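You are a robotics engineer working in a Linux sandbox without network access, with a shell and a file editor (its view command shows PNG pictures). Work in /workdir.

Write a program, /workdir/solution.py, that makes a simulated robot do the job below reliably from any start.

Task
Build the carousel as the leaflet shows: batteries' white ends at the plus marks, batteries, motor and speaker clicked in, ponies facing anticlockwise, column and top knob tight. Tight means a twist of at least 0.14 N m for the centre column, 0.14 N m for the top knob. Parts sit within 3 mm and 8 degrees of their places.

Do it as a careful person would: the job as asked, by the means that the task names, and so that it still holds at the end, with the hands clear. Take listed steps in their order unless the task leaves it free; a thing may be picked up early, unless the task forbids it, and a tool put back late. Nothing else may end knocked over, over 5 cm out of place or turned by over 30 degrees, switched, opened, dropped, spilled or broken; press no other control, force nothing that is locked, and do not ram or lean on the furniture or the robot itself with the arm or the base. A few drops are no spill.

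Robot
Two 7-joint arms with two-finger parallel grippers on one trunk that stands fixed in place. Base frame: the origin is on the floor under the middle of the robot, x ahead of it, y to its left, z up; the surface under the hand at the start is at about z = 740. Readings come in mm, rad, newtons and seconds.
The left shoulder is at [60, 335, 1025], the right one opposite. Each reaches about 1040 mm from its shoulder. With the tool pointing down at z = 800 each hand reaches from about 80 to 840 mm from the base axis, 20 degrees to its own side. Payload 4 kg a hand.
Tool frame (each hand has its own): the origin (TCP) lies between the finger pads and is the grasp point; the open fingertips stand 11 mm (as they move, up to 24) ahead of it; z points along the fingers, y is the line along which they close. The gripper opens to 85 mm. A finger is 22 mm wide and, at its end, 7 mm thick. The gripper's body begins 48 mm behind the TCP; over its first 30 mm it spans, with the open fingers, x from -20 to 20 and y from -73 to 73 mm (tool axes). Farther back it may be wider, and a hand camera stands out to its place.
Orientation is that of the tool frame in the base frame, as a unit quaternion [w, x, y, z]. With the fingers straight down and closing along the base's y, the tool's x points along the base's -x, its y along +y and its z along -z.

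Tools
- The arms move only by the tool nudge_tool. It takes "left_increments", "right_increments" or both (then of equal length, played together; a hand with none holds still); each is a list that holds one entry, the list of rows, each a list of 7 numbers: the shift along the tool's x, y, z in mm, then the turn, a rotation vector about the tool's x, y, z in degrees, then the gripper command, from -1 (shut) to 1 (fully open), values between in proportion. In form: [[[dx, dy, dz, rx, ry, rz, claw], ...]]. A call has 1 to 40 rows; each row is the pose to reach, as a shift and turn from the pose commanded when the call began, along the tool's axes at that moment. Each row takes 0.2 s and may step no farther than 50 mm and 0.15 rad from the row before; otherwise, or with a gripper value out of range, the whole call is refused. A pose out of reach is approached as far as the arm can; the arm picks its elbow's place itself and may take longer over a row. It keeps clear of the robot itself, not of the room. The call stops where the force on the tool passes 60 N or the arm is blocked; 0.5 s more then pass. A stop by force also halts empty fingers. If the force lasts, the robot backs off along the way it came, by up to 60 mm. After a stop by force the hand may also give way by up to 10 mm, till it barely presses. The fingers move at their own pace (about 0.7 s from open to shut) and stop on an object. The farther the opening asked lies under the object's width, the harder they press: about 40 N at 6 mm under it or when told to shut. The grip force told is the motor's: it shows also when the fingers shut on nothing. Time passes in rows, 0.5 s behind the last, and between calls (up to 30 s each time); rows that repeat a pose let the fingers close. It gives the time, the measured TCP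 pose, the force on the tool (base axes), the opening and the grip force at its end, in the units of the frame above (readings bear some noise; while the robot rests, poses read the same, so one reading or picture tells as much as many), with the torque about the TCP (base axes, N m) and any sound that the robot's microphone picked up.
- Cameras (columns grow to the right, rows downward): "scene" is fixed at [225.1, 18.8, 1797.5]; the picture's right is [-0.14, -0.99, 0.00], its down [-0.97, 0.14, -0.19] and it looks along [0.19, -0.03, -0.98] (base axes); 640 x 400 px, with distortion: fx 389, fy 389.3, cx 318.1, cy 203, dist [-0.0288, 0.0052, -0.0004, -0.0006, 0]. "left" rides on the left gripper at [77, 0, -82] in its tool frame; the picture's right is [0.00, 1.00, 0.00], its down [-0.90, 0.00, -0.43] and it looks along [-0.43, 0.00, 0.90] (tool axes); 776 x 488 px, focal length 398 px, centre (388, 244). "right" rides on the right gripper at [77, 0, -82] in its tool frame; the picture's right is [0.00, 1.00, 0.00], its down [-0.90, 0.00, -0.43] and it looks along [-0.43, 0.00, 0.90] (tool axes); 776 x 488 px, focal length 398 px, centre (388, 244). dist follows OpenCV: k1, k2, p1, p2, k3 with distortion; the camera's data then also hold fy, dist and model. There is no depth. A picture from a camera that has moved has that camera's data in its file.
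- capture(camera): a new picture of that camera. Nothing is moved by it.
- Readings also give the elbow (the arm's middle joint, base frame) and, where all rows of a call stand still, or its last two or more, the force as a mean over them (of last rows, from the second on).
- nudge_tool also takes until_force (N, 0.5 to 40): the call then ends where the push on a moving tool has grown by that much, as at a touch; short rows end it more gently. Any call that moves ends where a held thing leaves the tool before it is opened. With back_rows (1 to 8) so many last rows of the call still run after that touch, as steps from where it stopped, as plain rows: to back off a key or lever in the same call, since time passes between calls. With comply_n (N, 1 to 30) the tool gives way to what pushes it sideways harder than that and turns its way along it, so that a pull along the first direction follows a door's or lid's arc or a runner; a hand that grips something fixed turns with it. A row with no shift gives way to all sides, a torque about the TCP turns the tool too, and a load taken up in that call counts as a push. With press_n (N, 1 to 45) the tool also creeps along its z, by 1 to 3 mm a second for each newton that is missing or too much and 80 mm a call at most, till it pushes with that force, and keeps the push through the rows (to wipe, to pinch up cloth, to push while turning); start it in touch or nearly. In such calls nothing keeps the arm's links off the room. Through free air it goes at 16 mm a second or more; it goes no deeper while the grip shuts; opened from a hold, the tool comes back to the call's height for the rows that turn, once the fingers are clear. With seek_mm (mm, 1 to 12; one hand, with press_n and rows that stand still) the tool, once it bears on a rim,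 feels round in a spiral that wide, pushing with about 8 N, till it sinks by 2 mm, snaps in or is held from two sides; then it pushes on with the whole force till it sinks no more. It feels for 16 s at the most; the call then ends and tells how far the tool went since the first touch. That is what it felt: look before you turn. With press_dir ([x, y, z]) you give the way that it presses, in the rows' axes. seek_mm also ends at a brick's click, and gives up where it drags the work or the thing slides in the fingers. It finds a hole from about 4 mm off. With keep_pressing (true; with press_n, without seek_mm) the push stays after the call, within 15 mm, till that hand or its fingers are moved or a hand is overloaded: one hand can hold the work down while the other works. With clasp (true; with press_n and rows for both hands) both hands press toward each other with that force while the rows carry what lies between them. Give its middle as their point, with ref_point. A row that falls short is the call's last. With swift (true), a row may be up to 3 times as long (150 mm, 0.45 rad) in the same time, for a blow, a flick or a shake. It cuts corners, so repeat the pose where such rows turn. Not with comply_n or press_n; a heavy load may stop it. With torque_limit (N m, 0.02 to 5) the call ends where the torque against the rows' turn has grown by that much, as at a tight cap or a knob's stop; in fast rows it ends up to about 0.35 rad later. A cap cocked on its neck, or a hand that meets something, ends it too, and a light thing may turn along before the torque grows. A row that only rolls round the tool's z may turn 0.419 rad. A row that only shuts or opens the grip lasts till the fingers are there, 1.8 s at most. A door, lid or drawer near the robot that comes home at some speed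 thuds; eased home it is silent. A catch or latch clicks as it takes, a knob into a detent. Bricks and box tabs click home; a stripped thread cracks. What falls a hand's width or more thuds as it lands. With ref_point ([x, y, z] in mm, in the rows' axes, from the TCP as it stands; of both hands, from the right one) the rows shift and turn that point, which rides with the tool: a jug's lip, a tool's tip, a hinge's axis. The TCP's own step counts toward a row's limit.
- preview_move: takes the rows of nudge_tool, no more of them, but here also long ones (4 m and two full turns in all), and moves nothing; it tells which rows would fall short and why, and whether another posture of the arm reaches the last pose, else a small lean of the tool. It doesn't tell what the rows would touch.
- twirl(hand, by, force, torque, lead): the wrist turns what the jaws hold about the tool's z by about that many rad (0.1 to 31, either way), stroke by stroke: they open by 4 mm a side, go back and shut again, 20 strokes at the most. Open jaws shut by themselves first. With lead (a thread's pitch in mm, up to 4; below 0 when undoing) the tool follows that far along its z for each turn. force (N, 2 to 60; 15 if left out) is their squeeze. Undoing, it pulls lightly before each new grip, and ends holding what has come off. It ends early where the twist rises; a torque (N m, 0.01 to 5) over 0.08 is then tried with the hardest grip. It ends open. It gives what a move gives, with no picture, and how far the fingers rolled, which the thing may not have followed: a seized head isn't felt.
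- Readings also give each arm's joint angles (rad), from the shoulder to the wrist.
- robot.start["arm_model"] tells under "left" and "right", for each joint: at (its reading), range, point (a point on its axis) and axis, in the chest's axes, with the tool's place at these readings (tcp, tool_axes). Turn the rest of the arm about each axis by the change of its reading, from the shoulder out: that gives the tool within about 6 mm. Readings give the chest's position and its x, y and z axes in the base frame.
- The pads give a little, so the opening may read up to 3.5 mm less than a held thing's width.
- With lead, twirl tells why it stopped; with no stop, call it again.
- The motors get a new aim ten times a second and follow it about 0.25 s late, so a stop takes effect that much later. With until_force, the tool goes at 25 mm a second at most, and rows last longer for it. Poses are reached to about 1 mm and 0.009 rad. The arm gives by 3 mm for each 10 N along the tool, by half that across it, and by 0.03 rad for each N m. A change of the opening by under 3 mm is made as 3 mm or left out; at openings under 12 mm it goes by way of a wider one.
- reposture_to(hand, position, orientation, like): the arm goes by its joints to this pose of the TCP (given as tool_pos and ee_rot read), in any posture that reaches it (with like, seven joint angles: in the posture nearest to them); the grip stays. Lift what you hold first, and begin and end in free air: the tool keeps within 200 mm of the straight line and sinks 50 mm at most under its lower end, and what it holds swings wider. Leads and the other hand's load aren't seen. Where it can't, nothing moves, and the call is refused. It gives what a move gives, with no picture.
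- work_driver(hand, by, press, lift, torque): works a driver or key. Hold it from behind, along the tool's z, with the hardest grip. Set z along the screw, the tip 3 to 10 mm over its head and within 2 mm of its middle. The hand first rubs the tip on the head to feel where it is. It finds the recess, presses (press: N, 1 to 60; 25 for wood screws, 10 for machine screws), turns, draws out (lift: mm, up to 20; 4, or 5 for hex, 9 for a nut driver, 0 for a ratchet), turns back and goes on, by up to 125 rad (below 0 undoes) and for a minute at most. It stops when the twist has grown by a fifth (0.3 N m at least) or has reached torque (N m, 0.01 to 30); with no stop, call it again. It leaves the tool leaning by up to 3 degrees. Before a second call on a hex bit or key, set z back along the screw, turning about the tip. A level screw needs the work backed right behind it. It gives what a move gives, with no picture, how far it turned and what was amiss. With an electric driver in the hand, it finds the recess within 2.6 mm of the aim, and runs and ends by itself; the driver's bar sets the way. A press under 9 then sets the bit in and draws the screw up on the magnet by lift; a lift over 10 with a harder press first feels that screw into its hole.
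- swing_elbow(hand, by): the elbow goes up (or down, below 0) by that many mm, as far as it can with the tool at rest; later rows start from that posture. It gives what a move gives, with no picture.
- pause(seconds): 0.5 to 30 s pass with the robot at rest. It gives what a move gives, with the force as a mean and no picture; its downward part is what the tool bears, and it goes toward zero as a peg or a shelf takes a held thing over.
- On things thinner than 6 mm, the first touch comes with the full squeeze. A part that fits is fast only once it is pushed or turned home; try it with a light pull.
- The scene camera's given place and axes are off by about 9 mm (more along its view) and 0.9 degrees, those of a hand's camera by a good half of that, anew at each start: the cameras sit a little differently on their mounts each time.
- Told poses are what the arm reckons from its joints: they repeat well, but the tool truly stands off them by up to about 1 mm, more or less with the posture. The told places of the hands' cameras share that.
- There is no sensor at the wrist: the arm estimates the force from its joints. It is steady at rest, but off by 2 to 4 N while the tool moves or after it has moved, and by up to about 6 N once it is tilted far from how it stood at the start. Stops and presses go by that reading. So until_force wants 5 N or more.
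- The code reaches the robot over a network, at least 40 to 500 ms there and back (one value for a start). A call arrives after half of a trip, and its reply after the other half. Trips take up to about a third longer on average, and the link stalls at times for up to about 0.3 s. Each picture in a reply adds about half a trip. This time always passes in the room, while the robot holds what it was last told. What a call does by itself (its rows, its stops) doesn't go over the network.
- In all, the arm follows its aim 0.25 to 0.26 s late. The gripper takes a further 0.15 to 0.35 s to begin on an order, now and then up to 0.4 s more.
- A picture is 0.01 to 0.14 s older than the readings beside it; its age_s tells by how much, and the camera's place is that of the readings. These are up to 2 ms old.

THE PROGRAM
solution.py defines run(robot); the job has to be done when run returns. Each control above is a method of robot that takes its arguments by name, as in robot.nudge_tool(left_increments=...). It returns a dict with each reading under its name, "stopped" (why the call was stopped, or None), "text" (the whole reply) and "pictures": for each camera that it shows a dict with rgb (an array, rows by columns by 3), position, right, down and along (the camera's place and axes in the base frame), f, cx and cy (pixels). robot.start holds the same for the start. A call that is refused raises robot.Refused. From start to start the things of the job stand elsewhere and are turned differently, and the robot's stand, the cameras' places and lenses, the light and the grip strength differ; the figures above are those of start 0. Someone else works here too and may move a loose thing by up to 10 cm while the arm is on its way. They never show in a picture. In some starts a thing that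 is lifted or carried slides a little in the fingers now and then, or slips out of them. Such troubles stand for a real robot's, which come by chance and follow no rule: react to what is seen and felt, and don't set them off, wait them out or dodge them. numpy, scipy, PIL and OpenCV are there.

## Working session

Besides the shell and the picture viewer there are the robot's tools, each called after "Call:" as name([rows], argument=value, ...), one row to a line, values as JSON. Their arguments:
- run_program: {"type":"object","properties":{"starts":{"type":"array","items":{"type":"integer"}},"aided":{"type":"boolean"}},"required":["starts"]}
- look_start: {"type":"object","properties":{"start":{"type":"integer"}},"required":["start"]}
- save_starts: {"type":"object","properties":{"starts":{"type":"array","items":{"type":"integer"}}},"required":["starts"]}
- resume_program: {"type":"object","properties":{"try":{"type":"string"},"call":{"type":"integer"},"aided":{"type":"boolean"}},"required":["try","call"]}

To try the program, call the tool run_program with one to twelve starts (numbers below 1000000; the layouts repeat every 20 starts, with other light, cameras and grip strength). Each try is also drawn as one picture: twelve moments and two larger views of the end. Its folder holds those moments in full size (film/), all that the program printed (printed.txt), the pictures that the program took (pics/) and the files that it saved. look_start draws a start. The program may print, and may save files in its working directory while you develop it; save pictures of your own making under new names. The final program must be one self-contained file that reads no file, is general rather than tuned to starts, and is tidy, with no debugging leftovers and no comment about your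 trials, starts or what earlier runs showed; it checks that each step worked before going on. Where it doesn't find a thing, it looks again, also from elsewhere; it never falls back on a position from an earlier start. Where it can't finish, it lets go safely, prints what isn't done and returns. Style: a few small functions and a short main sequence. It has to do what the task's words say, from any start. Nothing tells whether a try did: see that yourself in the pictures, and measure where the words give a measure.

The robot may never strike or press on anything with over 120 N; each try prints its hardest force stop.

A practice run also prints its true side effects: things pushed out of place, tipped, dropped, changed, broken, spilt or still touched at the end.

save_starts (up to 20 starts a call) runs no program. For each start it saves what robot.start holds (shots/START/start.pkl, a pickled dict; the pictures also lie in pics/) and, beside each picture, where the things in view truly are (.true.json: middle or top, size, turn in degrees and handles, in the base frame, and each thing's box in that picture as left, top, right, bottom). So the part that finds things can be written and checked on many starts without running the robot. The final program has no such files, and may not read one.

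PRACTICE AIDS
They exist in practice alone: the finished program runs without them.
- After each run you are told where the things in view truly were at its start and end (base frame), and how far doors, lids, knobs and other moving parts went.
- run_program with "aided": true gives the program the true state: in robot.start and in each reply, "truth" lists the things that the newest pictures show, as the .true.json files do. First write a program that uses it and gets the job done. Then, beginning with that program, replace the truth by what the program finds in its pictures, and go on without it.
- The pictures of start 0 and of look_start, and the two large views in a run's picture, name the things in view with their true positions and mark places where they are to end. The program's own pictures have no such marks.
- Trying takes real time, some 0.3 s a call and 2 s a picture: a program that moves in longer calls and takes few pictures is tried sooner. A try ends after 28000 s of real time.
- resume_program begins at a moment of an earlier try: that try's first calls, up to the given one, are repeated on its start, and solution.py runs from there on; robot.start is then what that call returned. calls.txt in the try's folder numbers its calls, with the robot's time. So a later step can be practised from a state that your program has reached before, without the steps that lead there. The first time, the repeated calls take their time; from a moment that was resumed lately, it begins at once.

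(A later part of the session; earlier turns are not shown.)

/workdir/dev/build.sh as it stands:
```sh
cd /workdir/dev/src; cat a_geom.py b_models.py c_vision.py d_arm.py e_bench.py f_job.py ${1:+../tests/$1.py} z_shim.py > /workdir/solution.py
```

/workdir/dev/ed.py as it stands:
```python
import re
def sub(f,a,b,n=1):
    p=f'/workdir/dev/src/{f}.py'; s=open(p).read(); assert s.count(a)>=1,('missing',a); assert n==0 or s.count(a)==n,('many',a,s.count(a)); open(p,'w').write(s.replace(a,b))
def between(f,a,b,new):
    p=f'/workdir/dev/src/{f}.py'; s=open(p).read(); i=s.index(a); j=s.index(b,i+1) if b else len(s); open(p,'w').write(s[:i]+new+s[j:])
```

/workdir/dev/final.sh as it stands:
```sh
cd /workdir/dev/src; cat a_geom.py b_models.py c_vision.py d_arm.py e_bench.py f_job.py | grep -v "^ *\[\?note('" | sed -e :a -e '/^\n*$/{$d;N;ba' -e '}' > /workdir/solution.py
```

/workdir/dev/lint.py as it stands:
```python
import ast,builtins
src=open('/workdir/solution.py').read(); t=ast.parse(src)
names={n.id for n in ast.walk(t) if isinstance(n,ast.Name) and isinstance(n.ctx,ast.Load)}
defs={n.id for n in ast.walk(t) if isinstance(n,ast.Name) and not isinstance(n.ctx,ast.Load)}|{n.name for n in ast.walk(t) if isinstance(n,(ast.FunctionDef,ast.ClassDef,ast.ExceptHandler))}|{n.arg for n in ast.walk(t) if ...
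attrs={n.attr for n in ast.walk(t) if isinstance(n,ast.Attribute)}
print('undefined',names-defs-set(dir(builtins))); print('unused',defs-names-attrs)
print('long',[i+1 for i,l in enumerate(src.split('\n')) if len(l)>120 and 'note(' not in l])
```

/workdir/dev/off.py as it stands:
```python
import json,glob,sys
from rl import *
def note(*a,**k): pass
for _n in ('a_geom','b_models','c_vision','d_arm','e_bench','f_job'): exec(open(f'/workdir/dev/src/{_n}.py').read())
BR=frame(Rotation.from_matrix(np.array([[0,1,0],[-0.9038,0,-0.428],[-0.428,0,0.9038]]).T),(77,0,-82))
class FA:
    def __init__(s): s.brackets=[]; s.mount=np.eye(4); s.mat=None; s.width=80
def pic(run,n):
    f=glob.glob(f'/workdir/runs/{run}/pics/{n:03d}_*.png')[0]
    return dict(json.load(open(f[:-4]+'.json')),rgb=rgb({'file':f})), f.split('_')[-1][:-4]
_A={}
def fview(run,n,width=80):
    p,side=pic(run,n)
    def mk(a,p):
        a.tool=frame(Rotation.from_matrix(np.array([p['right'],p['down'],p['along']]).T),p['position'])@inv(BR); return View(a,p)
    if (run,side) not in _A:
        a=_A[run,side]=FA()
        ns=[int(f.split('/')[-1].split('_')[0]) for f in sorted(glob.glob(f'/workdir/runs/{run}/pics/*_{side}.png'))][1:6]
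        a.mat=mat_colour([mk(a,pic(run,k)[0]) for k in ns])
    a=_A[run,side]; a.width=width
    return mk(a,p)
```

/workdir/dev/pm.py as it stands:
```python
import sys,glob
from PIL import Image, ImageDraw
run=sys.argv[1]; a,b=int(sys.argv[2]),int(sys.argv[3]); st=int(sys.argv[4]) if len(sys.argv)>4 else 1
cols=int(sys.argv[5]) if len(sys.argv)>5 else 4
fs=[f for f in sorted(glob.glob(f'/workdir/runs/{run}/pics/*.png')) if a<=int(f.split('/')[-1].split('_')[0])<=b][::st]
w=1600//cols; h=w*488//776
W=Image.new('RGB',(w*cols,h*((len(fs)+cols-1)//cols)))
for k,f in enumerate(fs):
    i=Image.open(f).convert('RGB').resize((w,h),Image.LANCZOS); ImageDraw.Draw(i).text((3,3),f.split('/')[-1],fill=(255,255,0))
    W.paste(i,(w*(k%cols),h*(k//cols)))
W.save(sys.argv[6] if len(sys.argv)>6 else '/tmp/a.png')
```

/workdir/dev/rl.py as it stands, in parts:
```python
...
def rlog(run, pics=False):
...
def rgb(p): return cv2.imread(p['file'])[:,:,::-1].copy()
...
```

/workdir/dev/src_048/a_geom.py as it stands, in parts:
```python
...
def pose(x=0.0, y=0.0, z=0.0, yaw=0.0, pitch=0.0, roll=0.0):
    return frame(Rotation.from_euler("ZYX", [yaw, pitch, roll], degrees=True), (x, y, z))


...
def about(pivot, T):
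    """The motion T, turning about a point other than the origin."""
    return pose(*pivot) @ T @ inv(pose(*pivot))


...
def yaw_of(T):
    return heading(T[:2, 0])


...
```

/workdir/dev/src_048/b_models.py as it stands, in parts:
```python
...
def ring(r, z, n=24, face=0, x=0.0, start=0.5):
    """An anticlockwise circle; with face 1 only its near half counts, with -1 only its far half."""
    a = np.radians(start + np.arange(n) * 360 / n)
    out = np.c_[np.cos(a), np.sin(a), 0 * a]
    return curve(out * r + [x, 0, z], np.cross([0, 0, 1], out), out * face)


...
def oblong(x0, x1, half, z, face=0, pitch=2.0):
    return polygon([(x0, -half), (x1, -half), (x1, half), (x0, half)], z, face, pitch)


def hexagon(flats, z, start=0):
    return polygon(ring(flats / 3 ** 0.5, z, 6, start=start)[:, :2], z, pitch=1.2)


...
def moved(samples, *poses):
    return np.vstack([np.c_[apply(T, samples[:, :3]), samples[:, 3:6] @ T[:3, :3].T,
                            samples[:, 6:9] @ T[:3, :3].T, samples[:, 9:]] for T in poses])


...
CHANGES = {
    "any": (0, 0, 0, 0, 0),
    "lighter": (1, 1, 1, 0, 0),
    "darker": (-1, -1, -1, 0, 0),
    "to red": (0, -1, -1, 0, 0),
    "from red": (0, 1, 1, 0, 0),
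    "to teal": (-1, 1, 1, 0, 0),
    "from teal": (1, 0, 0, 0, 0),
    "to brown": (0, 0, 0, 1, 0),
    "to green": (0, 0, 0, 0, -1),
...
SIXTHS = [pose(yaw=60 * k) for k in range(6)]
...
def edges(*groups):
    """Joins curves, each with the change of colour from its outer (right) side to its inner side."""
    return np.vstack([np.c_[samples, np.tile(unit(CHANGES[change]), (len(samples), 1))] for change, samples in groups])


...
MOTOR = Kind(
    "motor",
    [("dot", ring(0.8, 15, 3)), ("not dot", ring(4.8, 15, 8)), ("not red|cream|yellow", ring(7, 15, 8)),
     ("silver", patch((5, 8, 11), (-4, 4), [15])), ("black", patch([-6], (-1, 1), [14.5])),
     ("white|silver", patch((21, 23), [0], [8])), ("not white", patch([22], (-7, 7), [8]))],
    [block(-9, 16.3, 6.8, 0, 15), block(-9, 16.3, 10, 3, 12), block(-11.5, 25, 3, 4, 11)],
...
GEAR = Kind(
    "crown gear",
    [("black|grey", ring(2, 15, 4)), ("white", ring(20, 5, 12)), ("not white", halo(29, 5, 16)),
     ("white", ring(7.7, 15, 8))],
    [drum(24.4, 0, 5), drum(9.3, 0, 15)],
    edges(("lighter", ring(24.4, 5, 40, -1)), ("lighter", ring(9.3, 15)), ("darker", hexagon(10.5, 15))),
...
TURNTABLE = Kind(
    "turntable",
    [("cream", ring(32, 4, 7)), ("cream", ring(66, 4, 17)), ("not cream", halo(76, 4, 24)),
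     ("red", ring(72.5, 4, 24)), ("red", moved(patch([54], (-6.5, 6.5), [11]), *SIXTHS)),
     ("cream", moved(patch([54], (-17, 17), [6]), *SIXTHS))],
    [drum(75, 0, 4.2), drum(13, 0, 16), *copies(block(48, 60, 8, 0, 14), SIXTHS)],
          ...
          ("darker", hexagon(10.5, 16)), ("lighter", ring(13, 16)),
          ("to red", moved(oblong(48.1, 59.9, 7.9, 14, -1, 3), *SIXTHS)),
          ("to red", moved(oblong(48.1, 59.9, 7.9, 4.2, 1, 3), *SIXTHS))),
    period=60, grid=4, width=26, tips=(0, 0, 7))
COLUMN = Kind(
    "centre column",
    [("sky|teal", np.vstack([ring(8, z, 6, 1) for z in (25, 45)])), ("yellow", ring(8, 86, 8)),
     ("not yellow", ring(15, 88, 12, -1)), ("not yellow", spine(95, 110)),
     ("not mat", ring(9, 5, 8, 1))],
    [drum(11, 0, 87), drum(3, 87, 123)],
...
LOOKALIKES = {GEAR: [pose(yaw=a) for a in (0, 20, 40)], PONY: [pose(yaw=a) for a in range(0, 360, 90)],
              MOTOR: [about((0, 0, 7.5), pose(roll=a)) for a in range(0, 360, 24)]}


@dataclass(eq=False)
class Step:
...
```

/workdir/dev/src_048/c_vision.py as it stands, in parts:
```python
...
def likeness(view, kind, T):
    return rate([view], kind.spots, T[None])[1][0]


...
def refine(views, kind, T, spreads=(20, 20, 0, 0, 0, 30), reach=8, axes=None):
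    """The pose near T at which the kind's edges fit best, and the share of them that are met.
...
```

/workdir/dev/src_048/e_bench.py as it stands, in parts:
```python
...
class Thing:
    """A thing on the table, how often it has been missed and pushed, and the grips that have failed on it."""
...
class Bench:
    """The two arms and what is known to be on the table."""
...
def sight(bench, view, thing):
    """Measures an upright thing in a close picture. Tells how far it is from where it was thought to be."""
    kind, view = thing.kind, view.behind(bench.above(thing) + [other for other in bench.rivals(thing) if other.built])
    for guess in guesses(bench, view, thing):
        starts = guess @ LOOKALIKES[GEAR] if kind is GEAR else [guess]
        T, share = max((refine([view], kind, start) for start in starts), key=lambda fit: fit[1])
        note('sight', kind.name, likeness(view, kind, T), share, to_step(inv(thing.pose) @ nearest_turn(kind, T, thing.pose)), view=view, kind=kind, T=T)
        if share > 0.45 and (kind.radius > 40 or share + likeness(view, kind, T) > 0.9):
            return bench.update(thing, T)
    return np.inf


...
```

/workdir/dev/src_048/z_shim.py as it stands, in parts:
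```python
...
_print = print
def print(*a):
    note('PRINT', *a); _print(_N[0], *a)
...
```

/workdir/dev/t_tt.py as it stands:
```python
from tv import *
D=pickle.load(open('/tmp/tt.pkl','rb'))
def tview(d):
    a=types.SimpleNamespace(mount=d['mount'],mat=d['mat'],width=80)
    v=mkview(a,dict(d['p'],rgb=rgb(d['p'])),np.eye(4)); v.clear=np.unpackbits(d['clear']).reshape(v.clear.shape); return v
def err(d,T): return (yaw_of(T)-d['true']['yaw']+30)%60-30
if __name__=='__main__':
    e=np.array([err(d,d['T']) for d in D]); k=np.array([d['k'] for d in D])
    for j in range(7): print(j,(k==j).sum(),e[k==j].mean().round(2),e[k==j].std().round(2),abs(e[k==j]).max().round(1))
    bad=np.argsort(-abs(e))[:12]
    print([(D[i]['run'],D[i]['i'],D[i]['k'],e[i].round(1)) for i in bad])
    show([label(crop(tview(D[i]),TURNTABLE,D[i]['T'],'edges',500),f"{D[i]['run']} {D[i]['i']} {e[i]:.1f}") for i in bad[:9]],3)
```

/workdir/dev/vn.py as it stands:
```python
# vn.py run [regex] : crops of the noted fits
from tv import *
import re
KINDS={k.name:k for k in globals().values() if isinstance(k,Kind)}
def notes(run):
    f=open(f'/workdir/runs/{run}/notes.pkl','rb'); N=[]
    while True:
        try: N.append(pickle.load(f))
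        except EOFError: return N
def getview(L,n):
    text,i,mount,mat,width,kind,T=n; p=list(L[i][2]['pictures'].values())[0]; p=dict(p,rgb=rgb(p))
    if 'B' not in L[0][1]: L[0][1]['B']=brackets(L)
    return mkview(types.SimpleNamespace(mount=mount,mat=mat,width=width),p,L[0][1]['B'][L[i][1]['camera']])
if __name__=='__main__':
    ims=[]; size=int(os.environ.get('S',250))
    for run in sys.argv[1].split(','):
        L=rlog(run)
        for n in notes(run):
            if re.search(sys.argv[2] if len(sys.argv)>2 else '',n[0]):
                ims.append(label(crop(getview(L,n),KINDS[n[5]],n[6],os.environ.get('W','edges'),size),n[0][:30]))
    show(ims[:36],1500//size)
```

View /tmp/a.png

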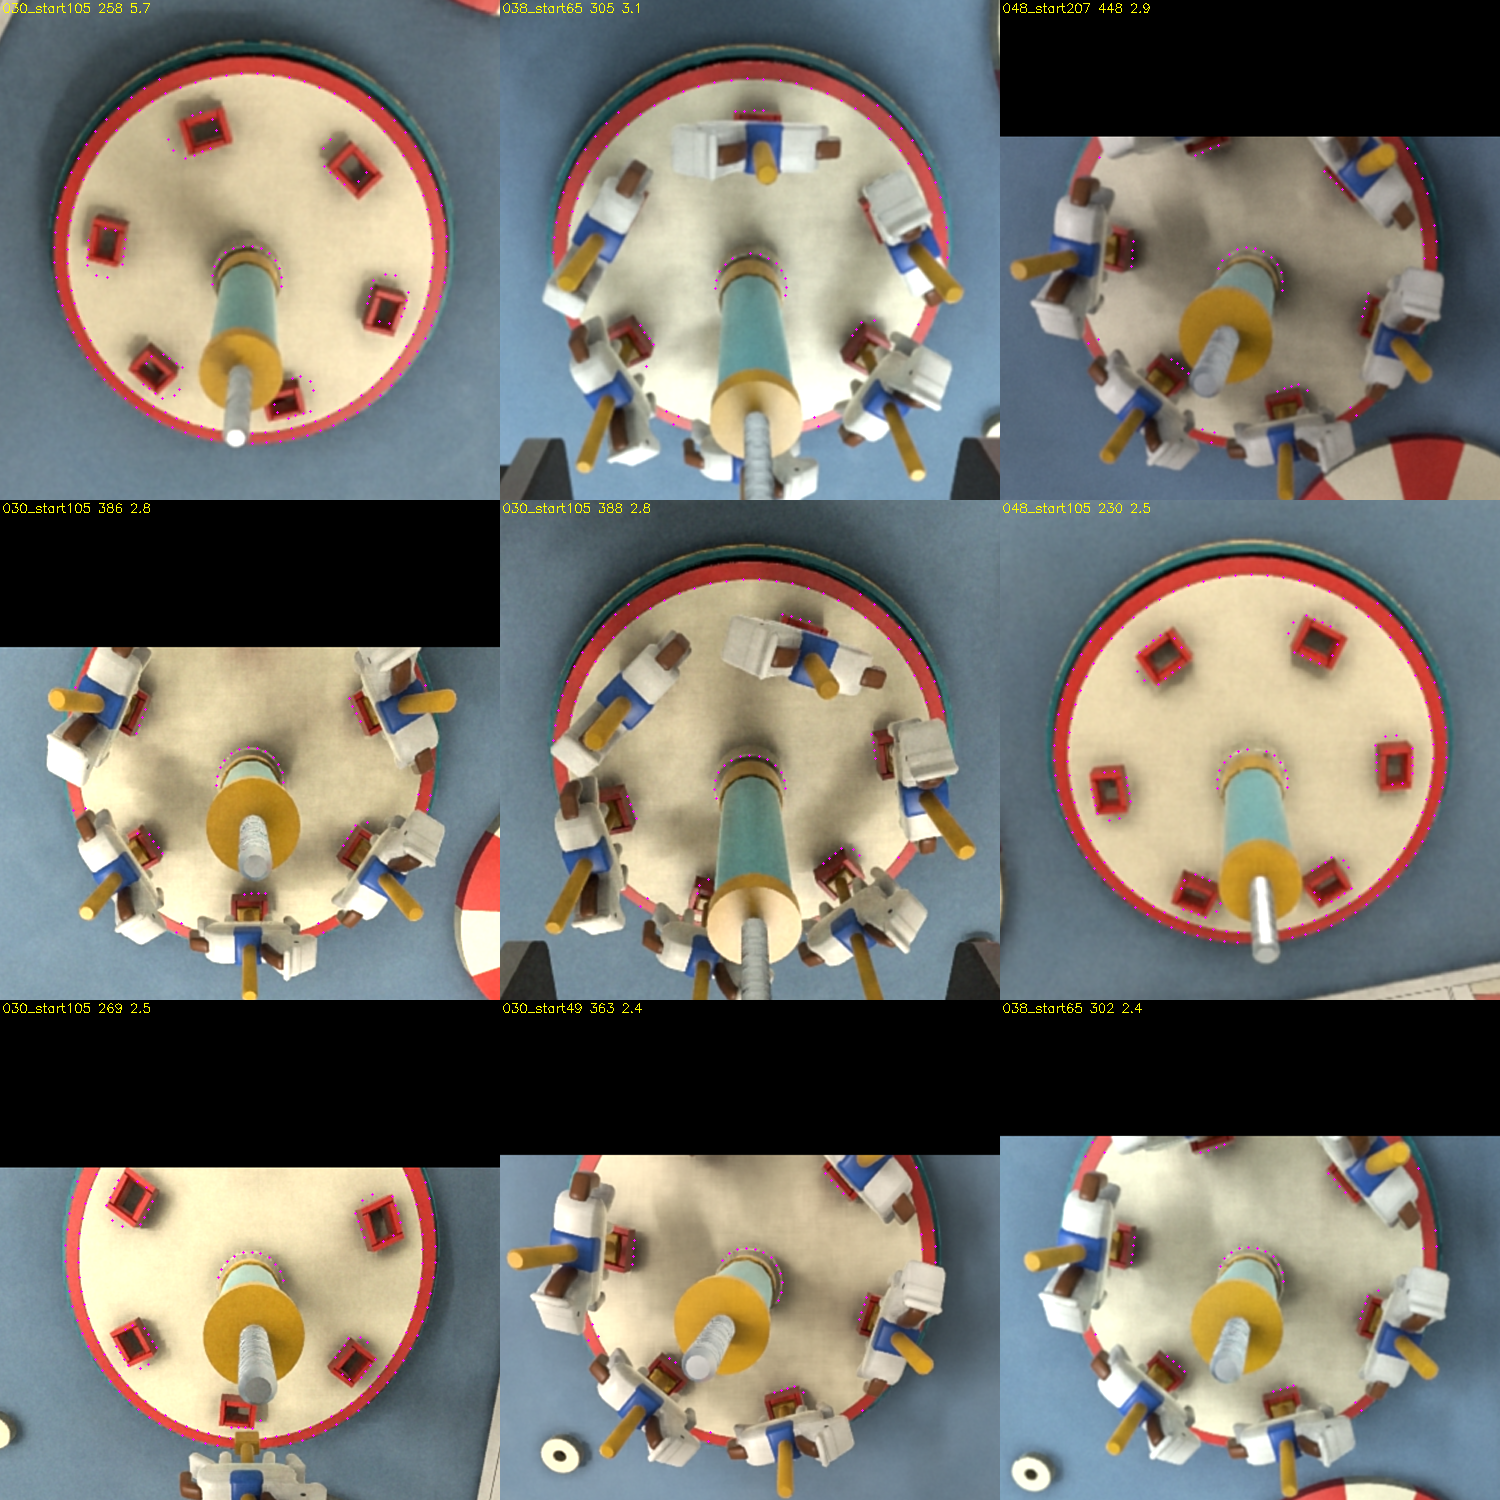

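```bash
cd /workdir/dev; cat > t_tt2.py <<'E'
from t_tt import *
CHANGES['redder']=(0,-1,-1,1,0)
def model(ch,pitch):
    return replace(TURNTABLE,edges=edges(("to brown", np.vstack([ring(75, 4.2, 80, -1), ring(75, 0, 80, 1)])), ("from red", ring(70, 4.2, 80)),
          ("darker", hexagon(10.5, 16)), ("lighter", ring(13, 16)),
          (ch, moved(oblong(48.1, 59.9, 7.9, 14, -1, pitch), *SIXTHS)),
          (ch, moved(oblong(48.1, 59.9, 7.9, 4.2, 1, pitch), *SIXTHS))))
ch,pitch=sys.argv[1],float(sys.argv[2]); K=model(ch,pitch); R=[]
rnd=np.random.default_rng(0)
for d in D[::2]:
    v=tview(d); T0=pose(*d['T'][:3,3],d['true']['yaw'])
    o=rnd.uniform(-3,3)
    fits=[refine([v],K,T0@pose(yaw=a)) for a in [0]+[o+a for a in range(0,60,6)]]
    R.append([(err(d,T),s,likeness(v,K,T)) for T,s in fits])
R=np.array(R); k=np.array([d['k'] for d in D[::2]]); np.save(f'/tmp/R_{ch}_{pitch}.npy',R)
print(ch,pitch)
for j in range(7):
    r=R[k==j]; b=r[np.arange(len(r)),1+r[:,1:,1].argmax(1)]
    gain=np.array([max([s for e,s,_ in x if abs(e-x[0,0])>1.5]+[0])-x[0,1] for x in r])
    lead=np.array([x[1:,1].max()-max([s for e,s,_ in x if abs(e)>5]+[0]) for x in r])
    print(j,len(r),'from truth: %.2f %.2f %.1f'%(r[:,0,0].mean(),r[:,0,0].std(),abs(r[:,0,0]).max()),'| blind: %.2f %.2f %.1f'%(b[:,0].mean(),b[:,0].std(),abs(b[:,0]).max()),'| worst gain %.3f'%gain.max(),'lead min %.3f med %.3f'%(lead.min(),np.median(lead)),'share min %.2f'%r[:,0,1].min())
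E
export OMP_NUM_THREADS=1 OPENBLAS_NUM_THREADS=1; time ( (python t_tt2.py "to red" 3; python t_tt2.py "to brown" 3) & (python t_tt2.py redder 3; python t_tt2.py redder 2); wait )
```

```text
redder 3.0
0 37 from truth: 0.14 0.57 1.6 | blind: 0.14 0.57 1.6 | worst gain -0.049 lead min 0.114 med 0.214 share min 0.85
1 18 from truth: 0.02 0.54 1.3 | blind: 0.02 0.55 1.3 | worst gain -0.050 lead min 0.102 med 0.200 share min 0.86
2 18 from truth: 0.15 0.47 1.4 | blind: 0.15 0.47 1.4 | worst gain -0.019 lead min 0.141 med 0.247 share min 0.81
3 19 from truth: 0.13 0.48 1.5 | blind: 0.13 0.48 1.5 | worst gain -0.013 lead min 0.131 med 0.245 share min 0.66
4 18 from truth: 0.13 0.52 1.3 | blind: 0.12 0.52 1.3 | worst gain -0.011 lead min 0.178 med 0.233 share min 0.71
5 20 from truth: 0.14 0.48 1.3 | blind: 0.21 0.46 1.3 | worst gain -0.011 lead min 0.077 med 0.222 share min 0.67
6 21 from truth: 0.37 0.72 1.9 | blind: 0.46 0.88 3.3 | worst gain 0.009 lead min 0.050 med 0.203 share min 0.45
to red 3.0
0 37 from truth: 0.14 0.57 1.6 | blind: 0.14 0.57 1.6 | worst gain -0.030 lead min 0.073 med 0.159 share min 0.85
1 18 from truth: 0.02 0.54 1.3 | blind: 0.02 0.54 1.3 | worst gain -0.007 lead min 0.069 med 0.139 share min 0.86
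2 18 from truth: 0.05 0.39 0.9 | blind: 0.38 0.78 2.3 | worst gain 0.001 lead min 0.067 med 0.113 share min 0.81
3 19 from truth: 0.13 0.49 1.5 | blind: 0.37 1.39 2.5 | worst gain 0.020 lead min 0.037 med 0.137 share min 0.68
4 18 from truth: 0.12 0.52 1.3 | blind: 0.37 1.53 3.7 | worst gain 0.013 lead min 0.053 med 0.177 share min 0.73
5 20 from truth: 0.14 0.48 1.3 | blind: 0.22 1.54 3.5 | worst gain 0.026 lead min 0.052 med 0.159 share min 0.69
6 21 from truth: 0.26 0.77 2.2 | blind: 1.01 2.27 5.6 | worst gain 0.024 lead min 0.000 med 0.102 share min 0.50
to brown 3.0
0 37 from truth: 0.14 0.57 1.6 | blind: 0.14 0.57 1.6 | worst gain -0.038 lead min 0.109 med 0.204 share min 0.86
1 18 from truth: 0.03 0.55 1.3 | blind: 0.03 0.55 1.3 | worst gain -0.038 lead min 0.103 med 0.185 share min 0.87
2 18 from truth: 0.16 0.51 1.5 | blind: 0.16 0.51 1.5 | worst gain -0.020 lead min 0.104 med 0.225 share min 0.80
3 19 from truth: 0.04 0.49 1.4 | blind: 0.04 0.49 1.4 | worst gain -0.023 lead min 0.131 med 0.257 share min 0.71
4 18 from truth: 0.01 0.53 1.3 | blind: 0.01 0.53 1.3 | worst gain -0.009 lead min 0.178 med 0.261 share min 0.78
5 20 from truth: 0.17 0.73 2.0 | blind: 0.15 0.76 2.3 | worst gain 0.051 lead min 0.057 med 0.274 share min 0.74
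6 21 from truth: 0.44 0.86 2.8 | blind: 0.14 0.72 1.3 | worst gain 0.021 lead min 0.086 med 0.265 share min 0.57
redder 2.0
0 37 from truth: 0.14 0.56 1.6 | blind: 0.14 0.56 1.6 | worst gain -0.083 lead min 0.190 med 0.292 share min 0.87
1 18 from truth: 0.02 0.55 1.4 | blind: 0.02 0.55 1.4 | worst gain -0.104 lead min 0.174 med 0.283 share min 0.87
2 18 from truth: 0.15 0.45 1.3 | blind: 0.15 0.45 1.3 | worst gain -0.033 lead min 0.234 med 0.306 share min 0.83
3 19 from truth: 0.15 0.47 1.5 | blind: 0.15 0.47 1.5 | worst gain -0.050 lead min 0.121 med 0.311 share min 0.66
4 18 from truth: 0.14 0.51 1.4 | blind: 0.14 0.52 1.4 | worst gain -0.016 lead min 0.238 med 0.323 share min 0.70
5 20 from truth: 0.18 0.49 1.3 | blind: 0.27 0.68 2.3 | worst gain 0.018 lead min 0.139 med 0.284 share min 0.66
6 21 from truth: 0.24 0.56 1.4 | blind: 0.25 0.56 1.4 | worst gain -0.084 lead min 0.110 med 0.274 share min 0.44
real	1m41.745s
user	3m13.309s
sys	0m1.008s
```

```bash
cd /workdir/dev; sed -i "s/^CHANGES\['redder'\].*/CHANGES['redder']=(0,-1,-1,1,0); CHANGES['redder2']=(0,-1,-1,2,0)/; s/D\[::2\]/D/g" t_tt2.py; export OMP_NUM_THREADS=1 OPENBLAS_NUM_THREADS=1; time ( (python t_tt2.py "to brown" 2; python t_tt2.py redder 2) & (python t_tt2.py redder2 2); wait )
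```

```text
to brown 2.0
0 59 from truth: 0.08 0.58 1.6 | blind: 0.08 0.58 1.6 | worst gain -0.074 lead min 0.157 med 0.286 share min 0.87
1 38 from truth: 0.02 0.54 1.4 | blind: 0.02 0.54 1.4 | worst gain -0.091 lead min 0.155 med 0.259 share min 0.84
2 37 from truth: 0.18 0.50 1.4 | blind: 0.18 0.50 1.4 | worst gain -0.042 lead min 0.168 med 0.292 share min 0.80
3 37 from truth: 0.08 0.48 1.4 | blind: 0.08 0.48 1.4 | worst gain -0.033 lead min 0.178 med 0.305 share min 0.73
4 36 from truth: 0.07 0.52 1.3 | blind: 0.07 0.52 1.3 | worst gain -0.040 lead min 0.239 med 0.306 share min 0.79
5 39 from truth: 0.10 0.53 1.4 | blind: 0.10 0.54 1.4 | worst gain 0.003 lead min 0.169 med 0.327 share min 0.73
6 56 from truth: 0.05 0.66 1.9 | blind: 0.04 0.64 1.8 | worst gain -0.016 lead min 0.097 med 0.266 share min 0.59
redder2 2.0
0 59 from truth: 0.09 0.57 1.6 | blind: 0.09 0.57 1.6 | worst gain -0.087 lead min 0.173 med 0.286 share min 0.86
1 38 from truth: 0.02 0.54 1.4 | blind: 0.02 0.54 1.4 | worst gain -0.074 lead min 0.157 med 0.246 share min 0.84
2 37 from truth: 0.16 0.47 1.4 | blind: 0.16 0.47 1.4 | worst gain -0.051 lead min 0.179 med 0.303 share min 0.81
3 37 from truth: 0.14 0.48 1.5 | blind: 0.14 0.48 1.5 | worst gain -0.023 lead min 0.178 med 0.307 share min 0.67
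4 36 from truth: 0.14 0.51 1.4 | blind: 0.14 0.51 1.4 | worst gain -0.015 lead min 0.209 med 0.277 share min 0.70
5 39 from truth: 0.16 0.51 1.3 | blind: 0.21 0.61 2.3 | worst gain 0.014 lead min 0.130 med 0.281 share min 0.58
6 56 from truth: 0.09 0.68 2.0 | blind: 0.08 0.67 2.1 | worst gain -0.011 lead min 0.070 med 0.232 share min 0.44
redder 2.0
0 59 from truth: 0.09 0.57 1.6 | blind: 0.09 0.58 1.6 | worst gain -0.084 lead min 0.174 med 0.289 share min 0.87
1 38 from truth: 0.02 0.54 1.4 | blind: 0.02 0.54 1.4 | worst gain -0.097 lead min 0.161 med 0.249 share min 0.84
2 37 from truth: 0.15 0.46 1.3 | blind: 0.15 0.46 1.3 | worst gain -0.056 lead min 0.185 med 0.310 share min 0.82
3 37 from truth: 0.15 0.48 1.5 | blind: 0.15 0.48 1.5 | worst gain -0.035 lead min 0.178 med 0.316 share min 0.66
4 36 from truth: 0.14 0.50 1.4 | blind: 0.15 0.50 1.3 | worst gain -0.016 lead min 0.208 med 0.283 share min 0.70
5 39 from truth: 0.16 0.49 1.3 | blind: 0.21 0.60 2.3 | worst gain 0.017 lead min 0.121 med 0.282 share min 0.60
6 56 from truth: 0.10 0.65 1.9 | blind: 0.09 0.65 2.0 | worst gain -0.017 lead min 0.090 med 0.237 share min 0.44
real	3m30.299s
user	5m22.993s
sys	0m1.579s
```

```bash
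cd /workdir/dev; cat > /tmp/e1.py <<'E'
from ed import *
sub('b_models','''          ("to red", moved(oblong(48.1, 59.9, 7.9, 14, -1, 3), *SIXTHS)),
          ("to red", moved(oblong(48.1, 59.9, 7.9, 4.2, 1, 3), *SIXTHS))),''','''          ("to brown", moved(oblong(48.1, 59.9, 7.9, 14, -1), *SIXTHS)),
          ("to brown", moved(oblong(48.1, 59.9, 7.9, 4.2, 1), *SIXTHS))),''')
sub('b_models','''              MOTOR: [about((0, 0, 7.5), pose(roll=a)) for a in range(0, 360, 24)]}
''','''              MOTOR: [about((0, 0, 7.5), pose(roll=a)) for a in range(0, 360, 24)]}
# A round rim fits at any turn, so the fit of these parts is begun from several.
SPINS = {GEAR: range(0, 60, 20), TURNTABLE: range(0, 60, 6)}
''')
sub('e_bench','''        starts = guess @ LOOKALIKES[GEAR] if kind is GEAR else [guess]
''','''        starts = [guess @ pose(yaw=spin) for spin in SPINS.get(kind, [0])]
''')
E
PYTHONPATH=. python /tmp/e1.py; cat t_cal.py; cat > t213b.py <<'E'
from off import *
import types
run='049_start213'
for n,w in ((348,80),(359,5),(367,80),(400,5),(407,80)):
    b=Bench.__new__(Bench); tt=Thing(TURNTABLE,pose(552.5,118,770,23.2),True); b.things=[tt,Thing(COLUMN,tt.pose@pose(z=16),True)]
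    v=fview(run,n,w); print(n,sight(b,v,tt),tt.pose[:2,3],yaw_of(tt.pose))
E
python t213b.py
```

```text
# replays survey + calibration of a recorded run with the present code
from rl import *
import sys,types,time
run_=sys.argv[1]; L=rlog(run_)
os.makedirs('/tmp/fake',exist_ok=True); os.chdir('/tmp/fake')
exec(open('/workdir/solution.py').read())
class Fake:
    Refused=Exception
    def __init__(s): s.start=L[0][2]; s.i=0
    def capture(s,camera):
        s.i=next(i for i in range(s.i+1,len(L)) if L[i][0]=='capture'); r=L[s.i][2]; p=r['pictures'][camera]; p['rgb']=rgb(p); return r
b=Bench(Fake()); b.travel=lambda *a:None
t=time.time(); b.survey(); _print(time.time()-t); _print(open('notes.txt').read())
for t in b.things: _print(t.kind.name,t.pose[:3,3],round(yaw_of(t.pose)),b.ground(t.pose))
348 inf [552.5 118. ] 23.200000000000003
359 22.560400140895613 [557.36 111.33] 2.2051086766181327
367 22.592390279366768 [557.31 111.29] 2.1676161826960336
400 21.470104819217422 [556.1  117.57] 2.03805626195597
407 21.552952324145608 [556.06 117.35] 1.952295337995093
```

```bash
cd /workdir/dev; sh build.sh; cp ../solution.py /tmp/shim_new.py; sh final.sh; python lint.py; cat > t_cal2.py <<'E'
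from rl import *
import sys
os.makedirs('/tmp/fake'+sys.argv[1],exist_ok=True); os.chdir('/tmp/fake'+sys.argv[1])
exec(compile(open('/tmp/shim_new.py').read(),'sol','exec'))
L=rlog(sys.argv[1])
class Replay:
    class Refused(Exception): pass
    def __init__(s): s.start=L[0][2]; s.i=0
    def __getattr__(s,name):
        def call(**kw):
            s.i+=1; n,k,r=L[s.i]; assert n==name,(s.i,n,name)
            if isinstance(r,str): raise s.Refused(r)
            return dict(r,pictures={c:dict(p,rgb=rgb(p)) for c,p in r['pictures'].items()}) if n=='capture' else r
        return call
def note(*a,view=None,kind=None,T=None):
    if a[0]=='calib':
        _print('  new',*a[:-1],round(a[-1],2))
        if a[1]=='left': raise IndexError
try: run(Replay())
except (AssertionError,IndexError) as e: pass
E
export OMP_NUM_THREADS=1 OPENBLAS_NUM_THREADS=1; for r in 048_start105 048_start207 048_start209 038_start76 038_start65 048_start208 038_start77 038_start78; do if grep -q "calib.*turntable" ../runs/$r/notes.txt; then echo $r; grep "calib.*turntable" ../runs/$r/notes.txt; timeout 100 python t_cal2.py $r | grep turntable; fi; done
```

```text
undefined set()
unused {'_', 'run', '__init__'}
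long []
048_start105
  41 calib left turntable [-0.48 -1.8  -0.1  -0.47 -0.87  0.85] 0.95
  new calib left turntable [-0.32 -1.78 -0.1  -0.47 -0.95  1.05] 0.96
038_start76
  40 calib left turntable [ 2.47 -2.68  5.18  0.16 -0.42 -0.43] 0.98
  new calib left turntable [ 2.46 -2.73  5.16  0.15 -0.42 -0.42] 0.98
038_start65
  40 calib left turntable [-5.73  0.28 -5.93 -0.18 -0.06  0.12] 0.98
  new calib left turntable [-5.71  0.39 -5.95 -0.16 -0.07  0.14] 0.98
048_start208
  66 calib left turntable [-3.56  0.79  6.99  0.32  0.13 -0.33] 0.97
  new calib left turntable [-3.58  0.81  6.99  0.32  0.14 -0.37] 0.97
038_start77
  40 calib left turntable [ 2.08  1.42  5.86 -0.28  0.11  0.02] 0.99
  new calib left turntable [ 2.05  1.44  5.85 -0.28  0.11  0.04] 0.99
038_start78
  40 calib left turntable [-0.48 -0.58  0.44 -0.34  0.41 -0.1 ] 0.98
  new calib left turntable [-0.49 -0.54  0.39 -0.34  0.4  -0.08] 0.98
```

```bash
cd /workdir/dev; grep -c "note(" ../solution.py; grep -n SPINS ../solution.py; md5sum ../solution.py; cp -r src src_050
```

```text
0
426:SPINS = {GEAR: range(0, 60, 20), TURNTABLE: range(0, 60, 6)}
1135:        starts = [guess @ pose(yaw=spin) for spin in SPINS.get(kind, [0])]
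34862bda1686eece4f0b15b4c06133d2  ../solution.py
```

Call:
run_program(starts=[213,216,217,218,219,225])

```text
start 213: the program ran to its end; ended at 1051 s after 436 calls; force stops 0; side effects: none; picture: runs/050_start213/film.png
truly, at the start (base frame, mm): carousel base middle [539.0, 146.0, 768.0], turned 81.0 degrees; crown gear middle [383.0, -9.0, 748.0], turned -1.0 degrees; turntable middle [532.0, 365.0, 748.0], turned -85.0 degrees; pony middle [297.0, 335.0, 787.0], turned -93.0 degrees; pony middle [294.0, 269.0, 787.0], turned -93.0 degrees; pony middle [291.0, 203.0, 787.0], turned -93.0 degrees; pony middle [346.0, 333.0, 787.0], turned -93.0 degrees; pony middle [344.0, 267.0, 787.0], turned -93.0 degrees; pony middle [341.0, 201.0, 787.0], turned -93.0 degrees; striped canopy middle [618.0, -83.0, 760.0], turned -90.0 degrees; collar middle [450.0, -160.0, 744.0], turned -21.0 degrees; battery middle [376.0, -139.0, 747.0], turned -66.0 degrees; battery middle [473.0, -51.0, 751.0], turned 31.0 degrees; carousel motor middle [285.0, 52.0, 747.0], turned 45.0 degrees; speaker middle [375.0, 127.0, 746.0], turned -17.0 degrees; centre column middle [602.0, -217.0, 801.0], turned -93.0 degrees
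truly, at the end (base frame, mm): carousel base middle [539.0, 140.0, 768.0], turned 78.0 degrees; turntable middle [539.0, 140.0, 778.0], turned -103.0 degrees; striped canopy middle [539.0, 141.0, 872.0], turned -105.0 degrees; collar middle [539.0, 140.0, 896.0], turned -1.0 degrees; centre column middle [539.0, 140.0, 847.0], turned -88.0 degrees; top knob middle [539.0, 140.0, 915.0], turned 60.0 degrees; bridge plate middle [447.0, -495.0, 746.0], turned -93.0 degrees; green plug middle [477.0, 730.0, 747.0], turned -90.0 degrees; winch case middle [547.0, -490.0, 763.0], turned -88.0 degrees; pony stand middle [318.0, 267.0, 747.0], turned -92.0 degrees
The centre column is tight, at a twist of 0.36 N m.
The top knob is tight, at a twist of 0.27 N m.
The carousel is built.

start 216: the program ran to its end; ended at 1057 s after 478 calls; force stops 0; side effects: none; picture: runs/050_start216/film.png
truly, at the start (base frame, mm): carousel base middle [588.0, 94.0, 768.0], turned -105.0 degrees; crown gear middle [381.0, -200.0, 748.0], turned 165.0 degrees; turntable middle [627.0, 325.0, 748.0], turned -34.0 degrees; pony middle [331.0, 269.0, 787.0], turned -87.0 degrees; pony middle [335.0, 203.0, 787.0], turned -87.0 degrees; pony middle [338.0, 137.0, 787.0], turned -87.0 degrees; pony middle [381.0, 271.0, 787.0], turned -87.0 degrees; pony middle [385.0, 205.0, 787.0], turned -87.0 degrees; pony middle [388.0, 139.0, 787.0], turned -87.0 degrees; striped canopy middle [600.0, -154.0, 760.0], turned -76.0 degrees; collar middle [468.0, -150.0, 744.0], turned 171.0 degrees; battery middle [501.0, -376.0, 747.0], turned 150.0 degrees; battery middle [391.0, -278.0, 747.0], turned 90.0 degrees; carousel motor middle [407.0, -32.0, 747.0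], turned 101.0 degrees; speaker middle [443.0, 110.0, 746.0], turned 165.0 degrees; centre column middle [665.0, -296.0, 801.0], turned -95.0 degrees
truly, at the end (base frame, mm): carousel base middle [572.0, 96.0, 768.0], turned -172.0 degrees; turntable middle [572.0, 96.0, 778.0], turned -112.0 degrees; striped canopy middle [571.0, 97.0, 872.0], turned -118.0 degrees; collar middle [572.0, 96.0, 896.0], turned 129.0 degrees; centre column middle [572.0, 96.0, 847.0], turned -137.0 degrees; top knob middle [572.0, 96.0, 915.0], turned 110.0 degrees; bridge plate middle [497.0, -595.0, 746.0], turned -93.0 degrees; green plug middle [527.0, 630.0, 747.0], turned -90.0 degrees; winch case middle [597.0, -590.0, 763.0], turned -88.0 degrees
The centre column is tight, at a twist of 0.25 N m.
Giving up, as the fingers missed the top knob. Not done: top knob.

start 217: the program ran to its end; ended at 1235 s after 471 calls; force stops 0; side effects: none; picture: runs/050_start217/film.png
truly, at the start (base frame, mm): carousel base middle [555.0, 71.0, 768.0], turned -180.0 degrees; crown gear middle [477.0, -344.0, 748.0], turned 164.0 degrees; turntable middle [570.0, 329.0, 748.0], turned -127.0 degrees; pony middle [357.0, 323.0, 787.0], turned -80.0 degrees; pony middle [369.0, 258.0, 787.0], turned -80.0 degrees; pony middle [380.0, 193.0, 787.0], turned -80.0 degrees; pony middle [407.0, 332.0, 787.0], turned -80.0 degrees; pony middle [418.0, 267.0, 787.0], turned -80.0 degrees; pony middle [429.0, 202.0, 787.0], turned -80.0 degrees; striped canopy middle [540.0, -154.0, 760.0], turned -95.0 degrees; collar middle [291.0, -309.0, 744.0], turned 25.0 degrees; battery middle [349.0, 51.0, 747.0], turned 84.0 degrees; battery middle [277.0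, -144.0, 747.0], turned -55.0 degrees; carousel motor middle [424.0, -21.0, 747.0], turned 178.0 degrees; speaker middle [412.0, 56.0, 746.0], turned 123.0 degrees; centre column middle [630.0, -300.0, 801.0], turned -80.0 degrees
truly, at the end (base frame, mm): carousel base middle [555.0, 69.0, 768.0], turned -175.0 degrees; turntable middle [555.0, 69.0, 778.0], turned -115.0 degrees; pony middle [501.0, 61.0, 816.0], turned -85.0 degrees; striped canopy middle [555.0, 69.0, 872.0], turned -59.0 degrees; collar middle [555.0, 69.0, 896.0], turned 71.0 degrees; centre column middle [555.0, 69.0, 847.0], turned -53.0 degrees; bridge plate middle [447.0, -595.0, 746.0], turned -93.0 degrees; green plug middle [477.0, 630.0, 747.0], turned -90.0 degrees; winch case middle [547.0, -590.0, 763.0], turned -88.0 degrees; pony stand middle [393.0, 262.0, 747.0], turned -80.0 degrees
The centre column is tight, at a twist of 0.29 N m.
The top knob is tight, at a twist of 0.17 N m.
The carousel is built.

start 218: the program ran to its end; ended at 1014 s after 455 calls; force stops 0; side effects: none; picture: runs/050_start218/film.png
truly, at the start (base frame, mm): carousel base middle [607.0, -37.0, 768.0], turned -87.0 degrees; crown gear middle [471.0, -511.0, 748.0], turned -43.0 degrees; turntable middle [679.0, 168.0, 748.0], turned -170.0 degrees; pony middle [446.0, 267.0, 787.0], turned -103.0 degrees; pony middle [431.0, 202.0, 787.0], turned -103.0 degrees; pony middle [416.0, 138.0, 787.0], turned -103.0 degrees; pony middle [495.0, 255.0, 787.0], turned -103.0 degrees; pony middle [479.0, 191.0, 787.0], turned -103.0 degrees; pony middle [464.0, 127.0, 787.0], turned -103.0 degrees; striped canopy middle [601.0, -282.0, 760.0], turned 7.0 degrees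; collar middle [569.0, -437.0, 744.0], turned 70.0 degrees; battery middle [555.0, 103.0, 747.0], turned -142.0 degrees; battery middle [467.0, 59.0, 747.0], turned -94.0 degrees; carousel motor middle [440.0, -74.0, 747.0], turned -125.0 degrees; speaker middle [420.0, -22.0, 746.0], turned 171.0 degrees; centre column middle [561.0, -396.0, 801.0], turned -79.0 degrees
truly, at the end (base frame, mm): carousel base middle [608.0, -36.0, 768.0], turned -100.0 degrees; turntable middle [608.0, -36.0, 778.0], turned 140.0 degrees; pony middle [565.0, -4.0, 816.0], turned -130.0 degrees; pony middle [557.0, -55.0, 816.0], turned -70.0 degrees; pony middle [614.0, 18.0, 816.0], turned 170.0 degrees; pony middle [651.0, -69.0, 816.0], turned 50.0 degrees; striped canopy middle [608.0, -36.0, 872.0], turned 18.0 degrees; collar middle [608.0, -36.0, 896.0], turned 86.0 degrees; centre column middle [608.0, -36.0, 847.0], turned -86.0 degrees; top knob middle [608.0, -36.0, 915.0], turned 87.0 degrees; green plug middle [577.0, 530.0, 747.0], turned -90.0 degrees; bridge plate middle [547.0, -695.0, 746.0], turned -93.0 degrees; winch case middle [647.0, -690.0, 763.0], turned -88.0 degrees
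Trouble: the battery did not click in.
The centre column is tight, at a twist of 0.40 N m.
The top knob is tight, at a twist of 0.28 N m.
The carousel is built.

start 219: the program ran to its end; ended at 1710 s after 606 calls; force stops 0; side effects: none; picture: runs/050_start219/film.png
truly, at the start (base frame, mm): carousel base middle [620.0, -33.0, 768.0], turned 0.0 degrees; crown gear middle [660.0, -448.0, 748.0], turned 5.0 degrees; turntable middle [601.0, 165.0, 748.0], turned -94.0 degrees; pony middle [391.0, 238.0, 787.0], turned -107.0 degrees; pony middle [372.0, 175.0, 787.0], turned -107.0 degrees; pony middle [353.0, 112.0, 787.0], turned -107.0 degrees; pony middle [439.0, 224.0, 787.0], turned -107.0 degrees; pony middle [420.0, 160.0, 787.0], turned -107.0 degrees; pony middle [401.0, 97.0, 787.0], turned -107.0 degrees; striped canopy middle [618.0, -260.0, 760.0], turned 91.0 degrees; collar middle [334.0, -165.0, 744.0], turned 87.0 degrees; battery middle [484.0, -532.0, 747.0], turned 146.0 degrees; battery middle [407.0, -362.0, 747.0], turned 92.0 degrees; carousel motor middle [492.0, -191.0, 747.0], turned -59.0 degrees; speaker middle [484.0, -107.0, 746.0], turned 19.0 degrees; centre column middle [472.0, -354.0, 801.0], turned -81.0 degrees
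truly, at the end (base frame, mm): carousel base middle [621.0, -30.0, 768.0], turned -6.0 degrees; turntable middle [622.0, -30.0, 778.0], turned -66.0 degrees; pony middle [599.0, 19.0, 816.0], turned -156.0 degrees; pony middle [644.0, -79.0, 816.0], turned 25.0 degrees; pony middle [653.0, 14.0, 816.0], turned 144.0 degrees; pony middle [568.0, -25.0, 816.0], turned -96.0 degrees; pony middle [593.0, -76.0, 816.0], turned -36.0 degrees; striped canopy middle [622.0, -31.0, 872.0], turned 113.0 degrees; centre column middle [621.0, -30.0, 847.0], turned -78.0 degrees; top knob middle [621.0, -30.0, 915.0], turned -76.0 degrees; green plug middle [527.0, 530.0, 747.0], turned -90.0 degrees; bridge plate middle [497.0, -695.0, 746.0], turned -93.0 degrees; winch case middle [597.0, -690.0, 763.0], turned -88.0 degrees
Trouble: the fingers missed the battery.
The centre column is tight, at a twist of 0.24 N m.
Trouble: the pony slipped out of the fingers.
Trouble: the pony slipped out of the fingers.
The top knob is tight, at a twist of 0.23 N m.
The carousel is built.

start 225: the program ran to its end; ended at 1238 s after 469 calls; force stops 0; side effects: none; picture: runs/050_start225/film.png
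truly, at the start (base frame, mm): carousel base middle [595.0, 105.0, 768.0], turned 92.0 degrees; crown gear middle [304.0, 264.0, 748.0], turned -75.0 degrees; turntable middle [592.0, 405.0, 748.0], turned 61.0 degrees; pony middle [361.0, 473.0, 787.0], turned -79.0 degrees; pony middle [374.0, 408.0, 787.0], turned -79.0 degrees; pony middle [387.0, 343.0, 787.0], turned -79.0 degrees; pony middle [411.0, 482.0, 787.0], turned -79.0 degrees; pony middle [423.0, 417.0, 787.0], turned -79.0 degrees; pony middle [436.0, 353.0, 787.0], turned -79.0 degrees; striped canopy middle [613.0, -87.0, 760.0], turned -5.0 degrees; collar middle [457.0, 31.0, 744.0], turned -109.0 degrees; battery middle [457.0, -127.0, 747.0], turned -93.0 degrees; battery middle [328.0, -249.0, 747.0], turned -31.0 degrees; carousel motor middle [277.0, 138.0, 747.0], turned 9.0 degrees; speaker middle [451.0, 183.0, 746.0], turned 137.0 degrees; centre column middle [502.0, -210.0, 801.0], turned -109.0 degrees
truly, at the end (base frame, mm): carousel base middle [598.0, 103.0, 768.0], turned 82.0 degrees; turntable middle [598.0, 103.0, 778.0], turned 82.0 degrees; striped canopy middle [599.0, 103.0, 872.0], turned 19.0 degrees; collar middle [598.0, 103.0, 896.0], turned -105.0 degrees; top knob middle [598.0, 103.0, 915.0], turned 72.0 degrees; bridge plate middle [447.0, -495.0, 746.0], turned -93.0 degrees; pony stand middle [398.0, 412.0, 747.0], turned -79.0 degrees; winch case middle [547.0, -490.0, 763.0], turned -88.0 degrees
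The centre column is tight, at a twist of 0.21 N m.
Trouble: the pony is not in its place.
The top knob is tight, at a twist of 0.18 N m.
The carousel is built.
```

```bash
cd /workdir/dev; tail -75 ../runs/050_start216/calls.txt | awk '{printf "%s@%s%s ",$1,$2,($4=="capture"?"C":"")}'; echo; ls ../runs/050_start216/pics/*.png | tail -9; python pm.py 050_start216 430 600 1 3; cat mkx.py; ls tests; cat mkr.py
```

```text
404@921.1 405@922.2 406@925.8 407@927.1 408@928.7 409@929.5 410@930.6 411@935.1 412@936.6 413@938.2 414@944.5 415@945.7 416@948.4 417@950.0 418@950.7 419@951.9 420@954.3 421@955.4 422@956.5 423@957.6 424@964.0 425@965.2 426@972.8 427@974.1 428@976.4 429@978.0 430@979.5 431@980.3 432@981.5 433@982.8 434@984.2 435@985.8 436@986.5 437@987.7 438@990.0 439@991.5 440@992.3 441@993.5 442@995.6 443@997.4 444@998.4 445@999.6 446@1002.2 447@1003.8 448@1004.7 449@1005.9 450@1008.0 451@1009.6 452@1016.4 453@1018.3 454@1020.2 455@1021.6 456@1023.5 457@1024.3 458@1025.4 459@1028.4 460@1030.0 461@1030.7 462@1031.9 463@1034.1 464@1035.7 465@1036.5 466@1037.6 467@1040.5 468@1041.8 469@1042.6 470@1043.8 471@1045.3 472@1046.6 473@1047.8 474@1048.5 475@1049.9 476@1051.1 477@1052.1 478@1057.1 
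../runs/050_start216/pics/365_right.png
../runs/050_start216/pics/368_right.png
../runs/050_start216/pics/375_right.png
../runs/050_start216/pics/383_right.png
../runs/050_start216/pics/386_left.png
../runs/050_start216/pics/393_left.png
../runs/050_start216/pics/400_left.png
../runs/050_start216/pics/404_right.png
../runs/050_start216/pics/411_right.png
# mkx.py run test : experiment build (arm layer + truth helpers)
from rl import *
import sys
s=rlog(sys.argv[1])[0][2]
src=''.join(open(f'src/{f}.py').read() for f in ('a_geom','b_models','c_vision','d_arm'))
am={k:{'point':np.array(v['point']).tolist()} for k,v in s['arm_model'].items() if k in('left','right')}
src+=f"\nEXTRA={{'arm_model':{am!r},'chest position':{list(map(float,s['chest position']))!r}}}\n"+open(f'tests/{sys.argv[2]}.py').read()
src+='\nARGS=%r\n'%(sys.argv[3:],)
open('/workdir/solution.py','w').write(src)
drag.py
drop.py
old_drop.py
repost.py
twist.py
twist2.py
# mkr.py run call step [nsteps]: build that resumes a step after a drop, with the bench set up from the logged truth
from vn import *
import subprocess
run,c,si=sys.argv[1],int(sys.argv[2]),int(sys.argv[3]); L=rlog(run); s=L[0][2]
subprocess.run(['sh','/workdir/dev/build.sh'])
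mounts={L[n[1]][1]['camera']:n[2].tolist() for n in notes(run)}
for side,st in re.findall(r'calib (\w+) \w+ \[(.*?)\]',open(f'/workdir/runs/{run}/notes.txt').read()): mounts.setdefault(side,from_step(np.array(st.split(),float)).tolist())
def last(name):
    for k in range(c+8,0,-1):
        ts=[t for t in L[k][2].get('truth',[]) if NAMES.get(t['name'],[0])[0]==name] if isinstance(L[k][2],dict) else []
        if ts: return max(ts,key=lambda t:t['tilt'])
anch={n:tpose(last(n))[1].tolist() for n in ('base','turntable','canopy')}
me=last(STEPS[si].kind.name)['centre']
am={k:{'point':np.array(v['point']).tolist()} for k,v in s['arm_model'].items() if k in('left','right')}
open('/workdir/solution.py','a').write(f'''
EXTRA={{'arm_model':{am!r},'chest position':{list(map(float,s['chest position']))!r}}}
def _run(robot):
    robot.start.update(EXTRA); bench=Bench(robot); A={anch!r}
    for a in bench.arms: a.mount=np.array({mounts!r}[a.side]); a.opening=max(13,a.width)
    bench.things=[Thing(BASE,np.array(A['base']),True)]; bench.home=bench.things[0].pose
    for st in STEPS[:{si}]:
        T=bench.built(st.anchor).pose@st.seat
        if st.kind is TURNTABLE: T=nearest_turn(TURNTABLE,pose(*T[:3,3],yaw_of(np.array(A['turntable']))),T)
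        bench.things.append(Thing(st.kind,T,True))
    kind=STEPS[{si}].kind
    bench.things.append(Thing(kind,pose(*{me!r})@pose(z=-kind.height/2),handled=True))
    survey(bench,PARTS+FIXTURES)
    try:
        for st in STEPS[{si}:{si}+{int((sys.argv[4:] or [1])[0])}]: persist(bench,fit_part,st)
        print('step done')
    except Failure as f: print('FAILED',f)
''')Traceback (most recent call last):
    fh = fp.fileno()
         ^^^^^^^^^
AttributeError: '_idat' object has no attribute 'fileno'

During handling of the above exception, another exception occurred:

Traceback (most recent call last):
  File "/workdir/dev/pm.py", line 11, in <module>
    W.save(sys.argv[6] if len(sys.argv)>6 else '/tmp/a.png')
    ~~~~~~^^^^^^^^^^^^^^^^^^^^^^^^^^^^^^^^^^^^^^^^^^^^^^^^^^
ValueError: cannot write empty image
```

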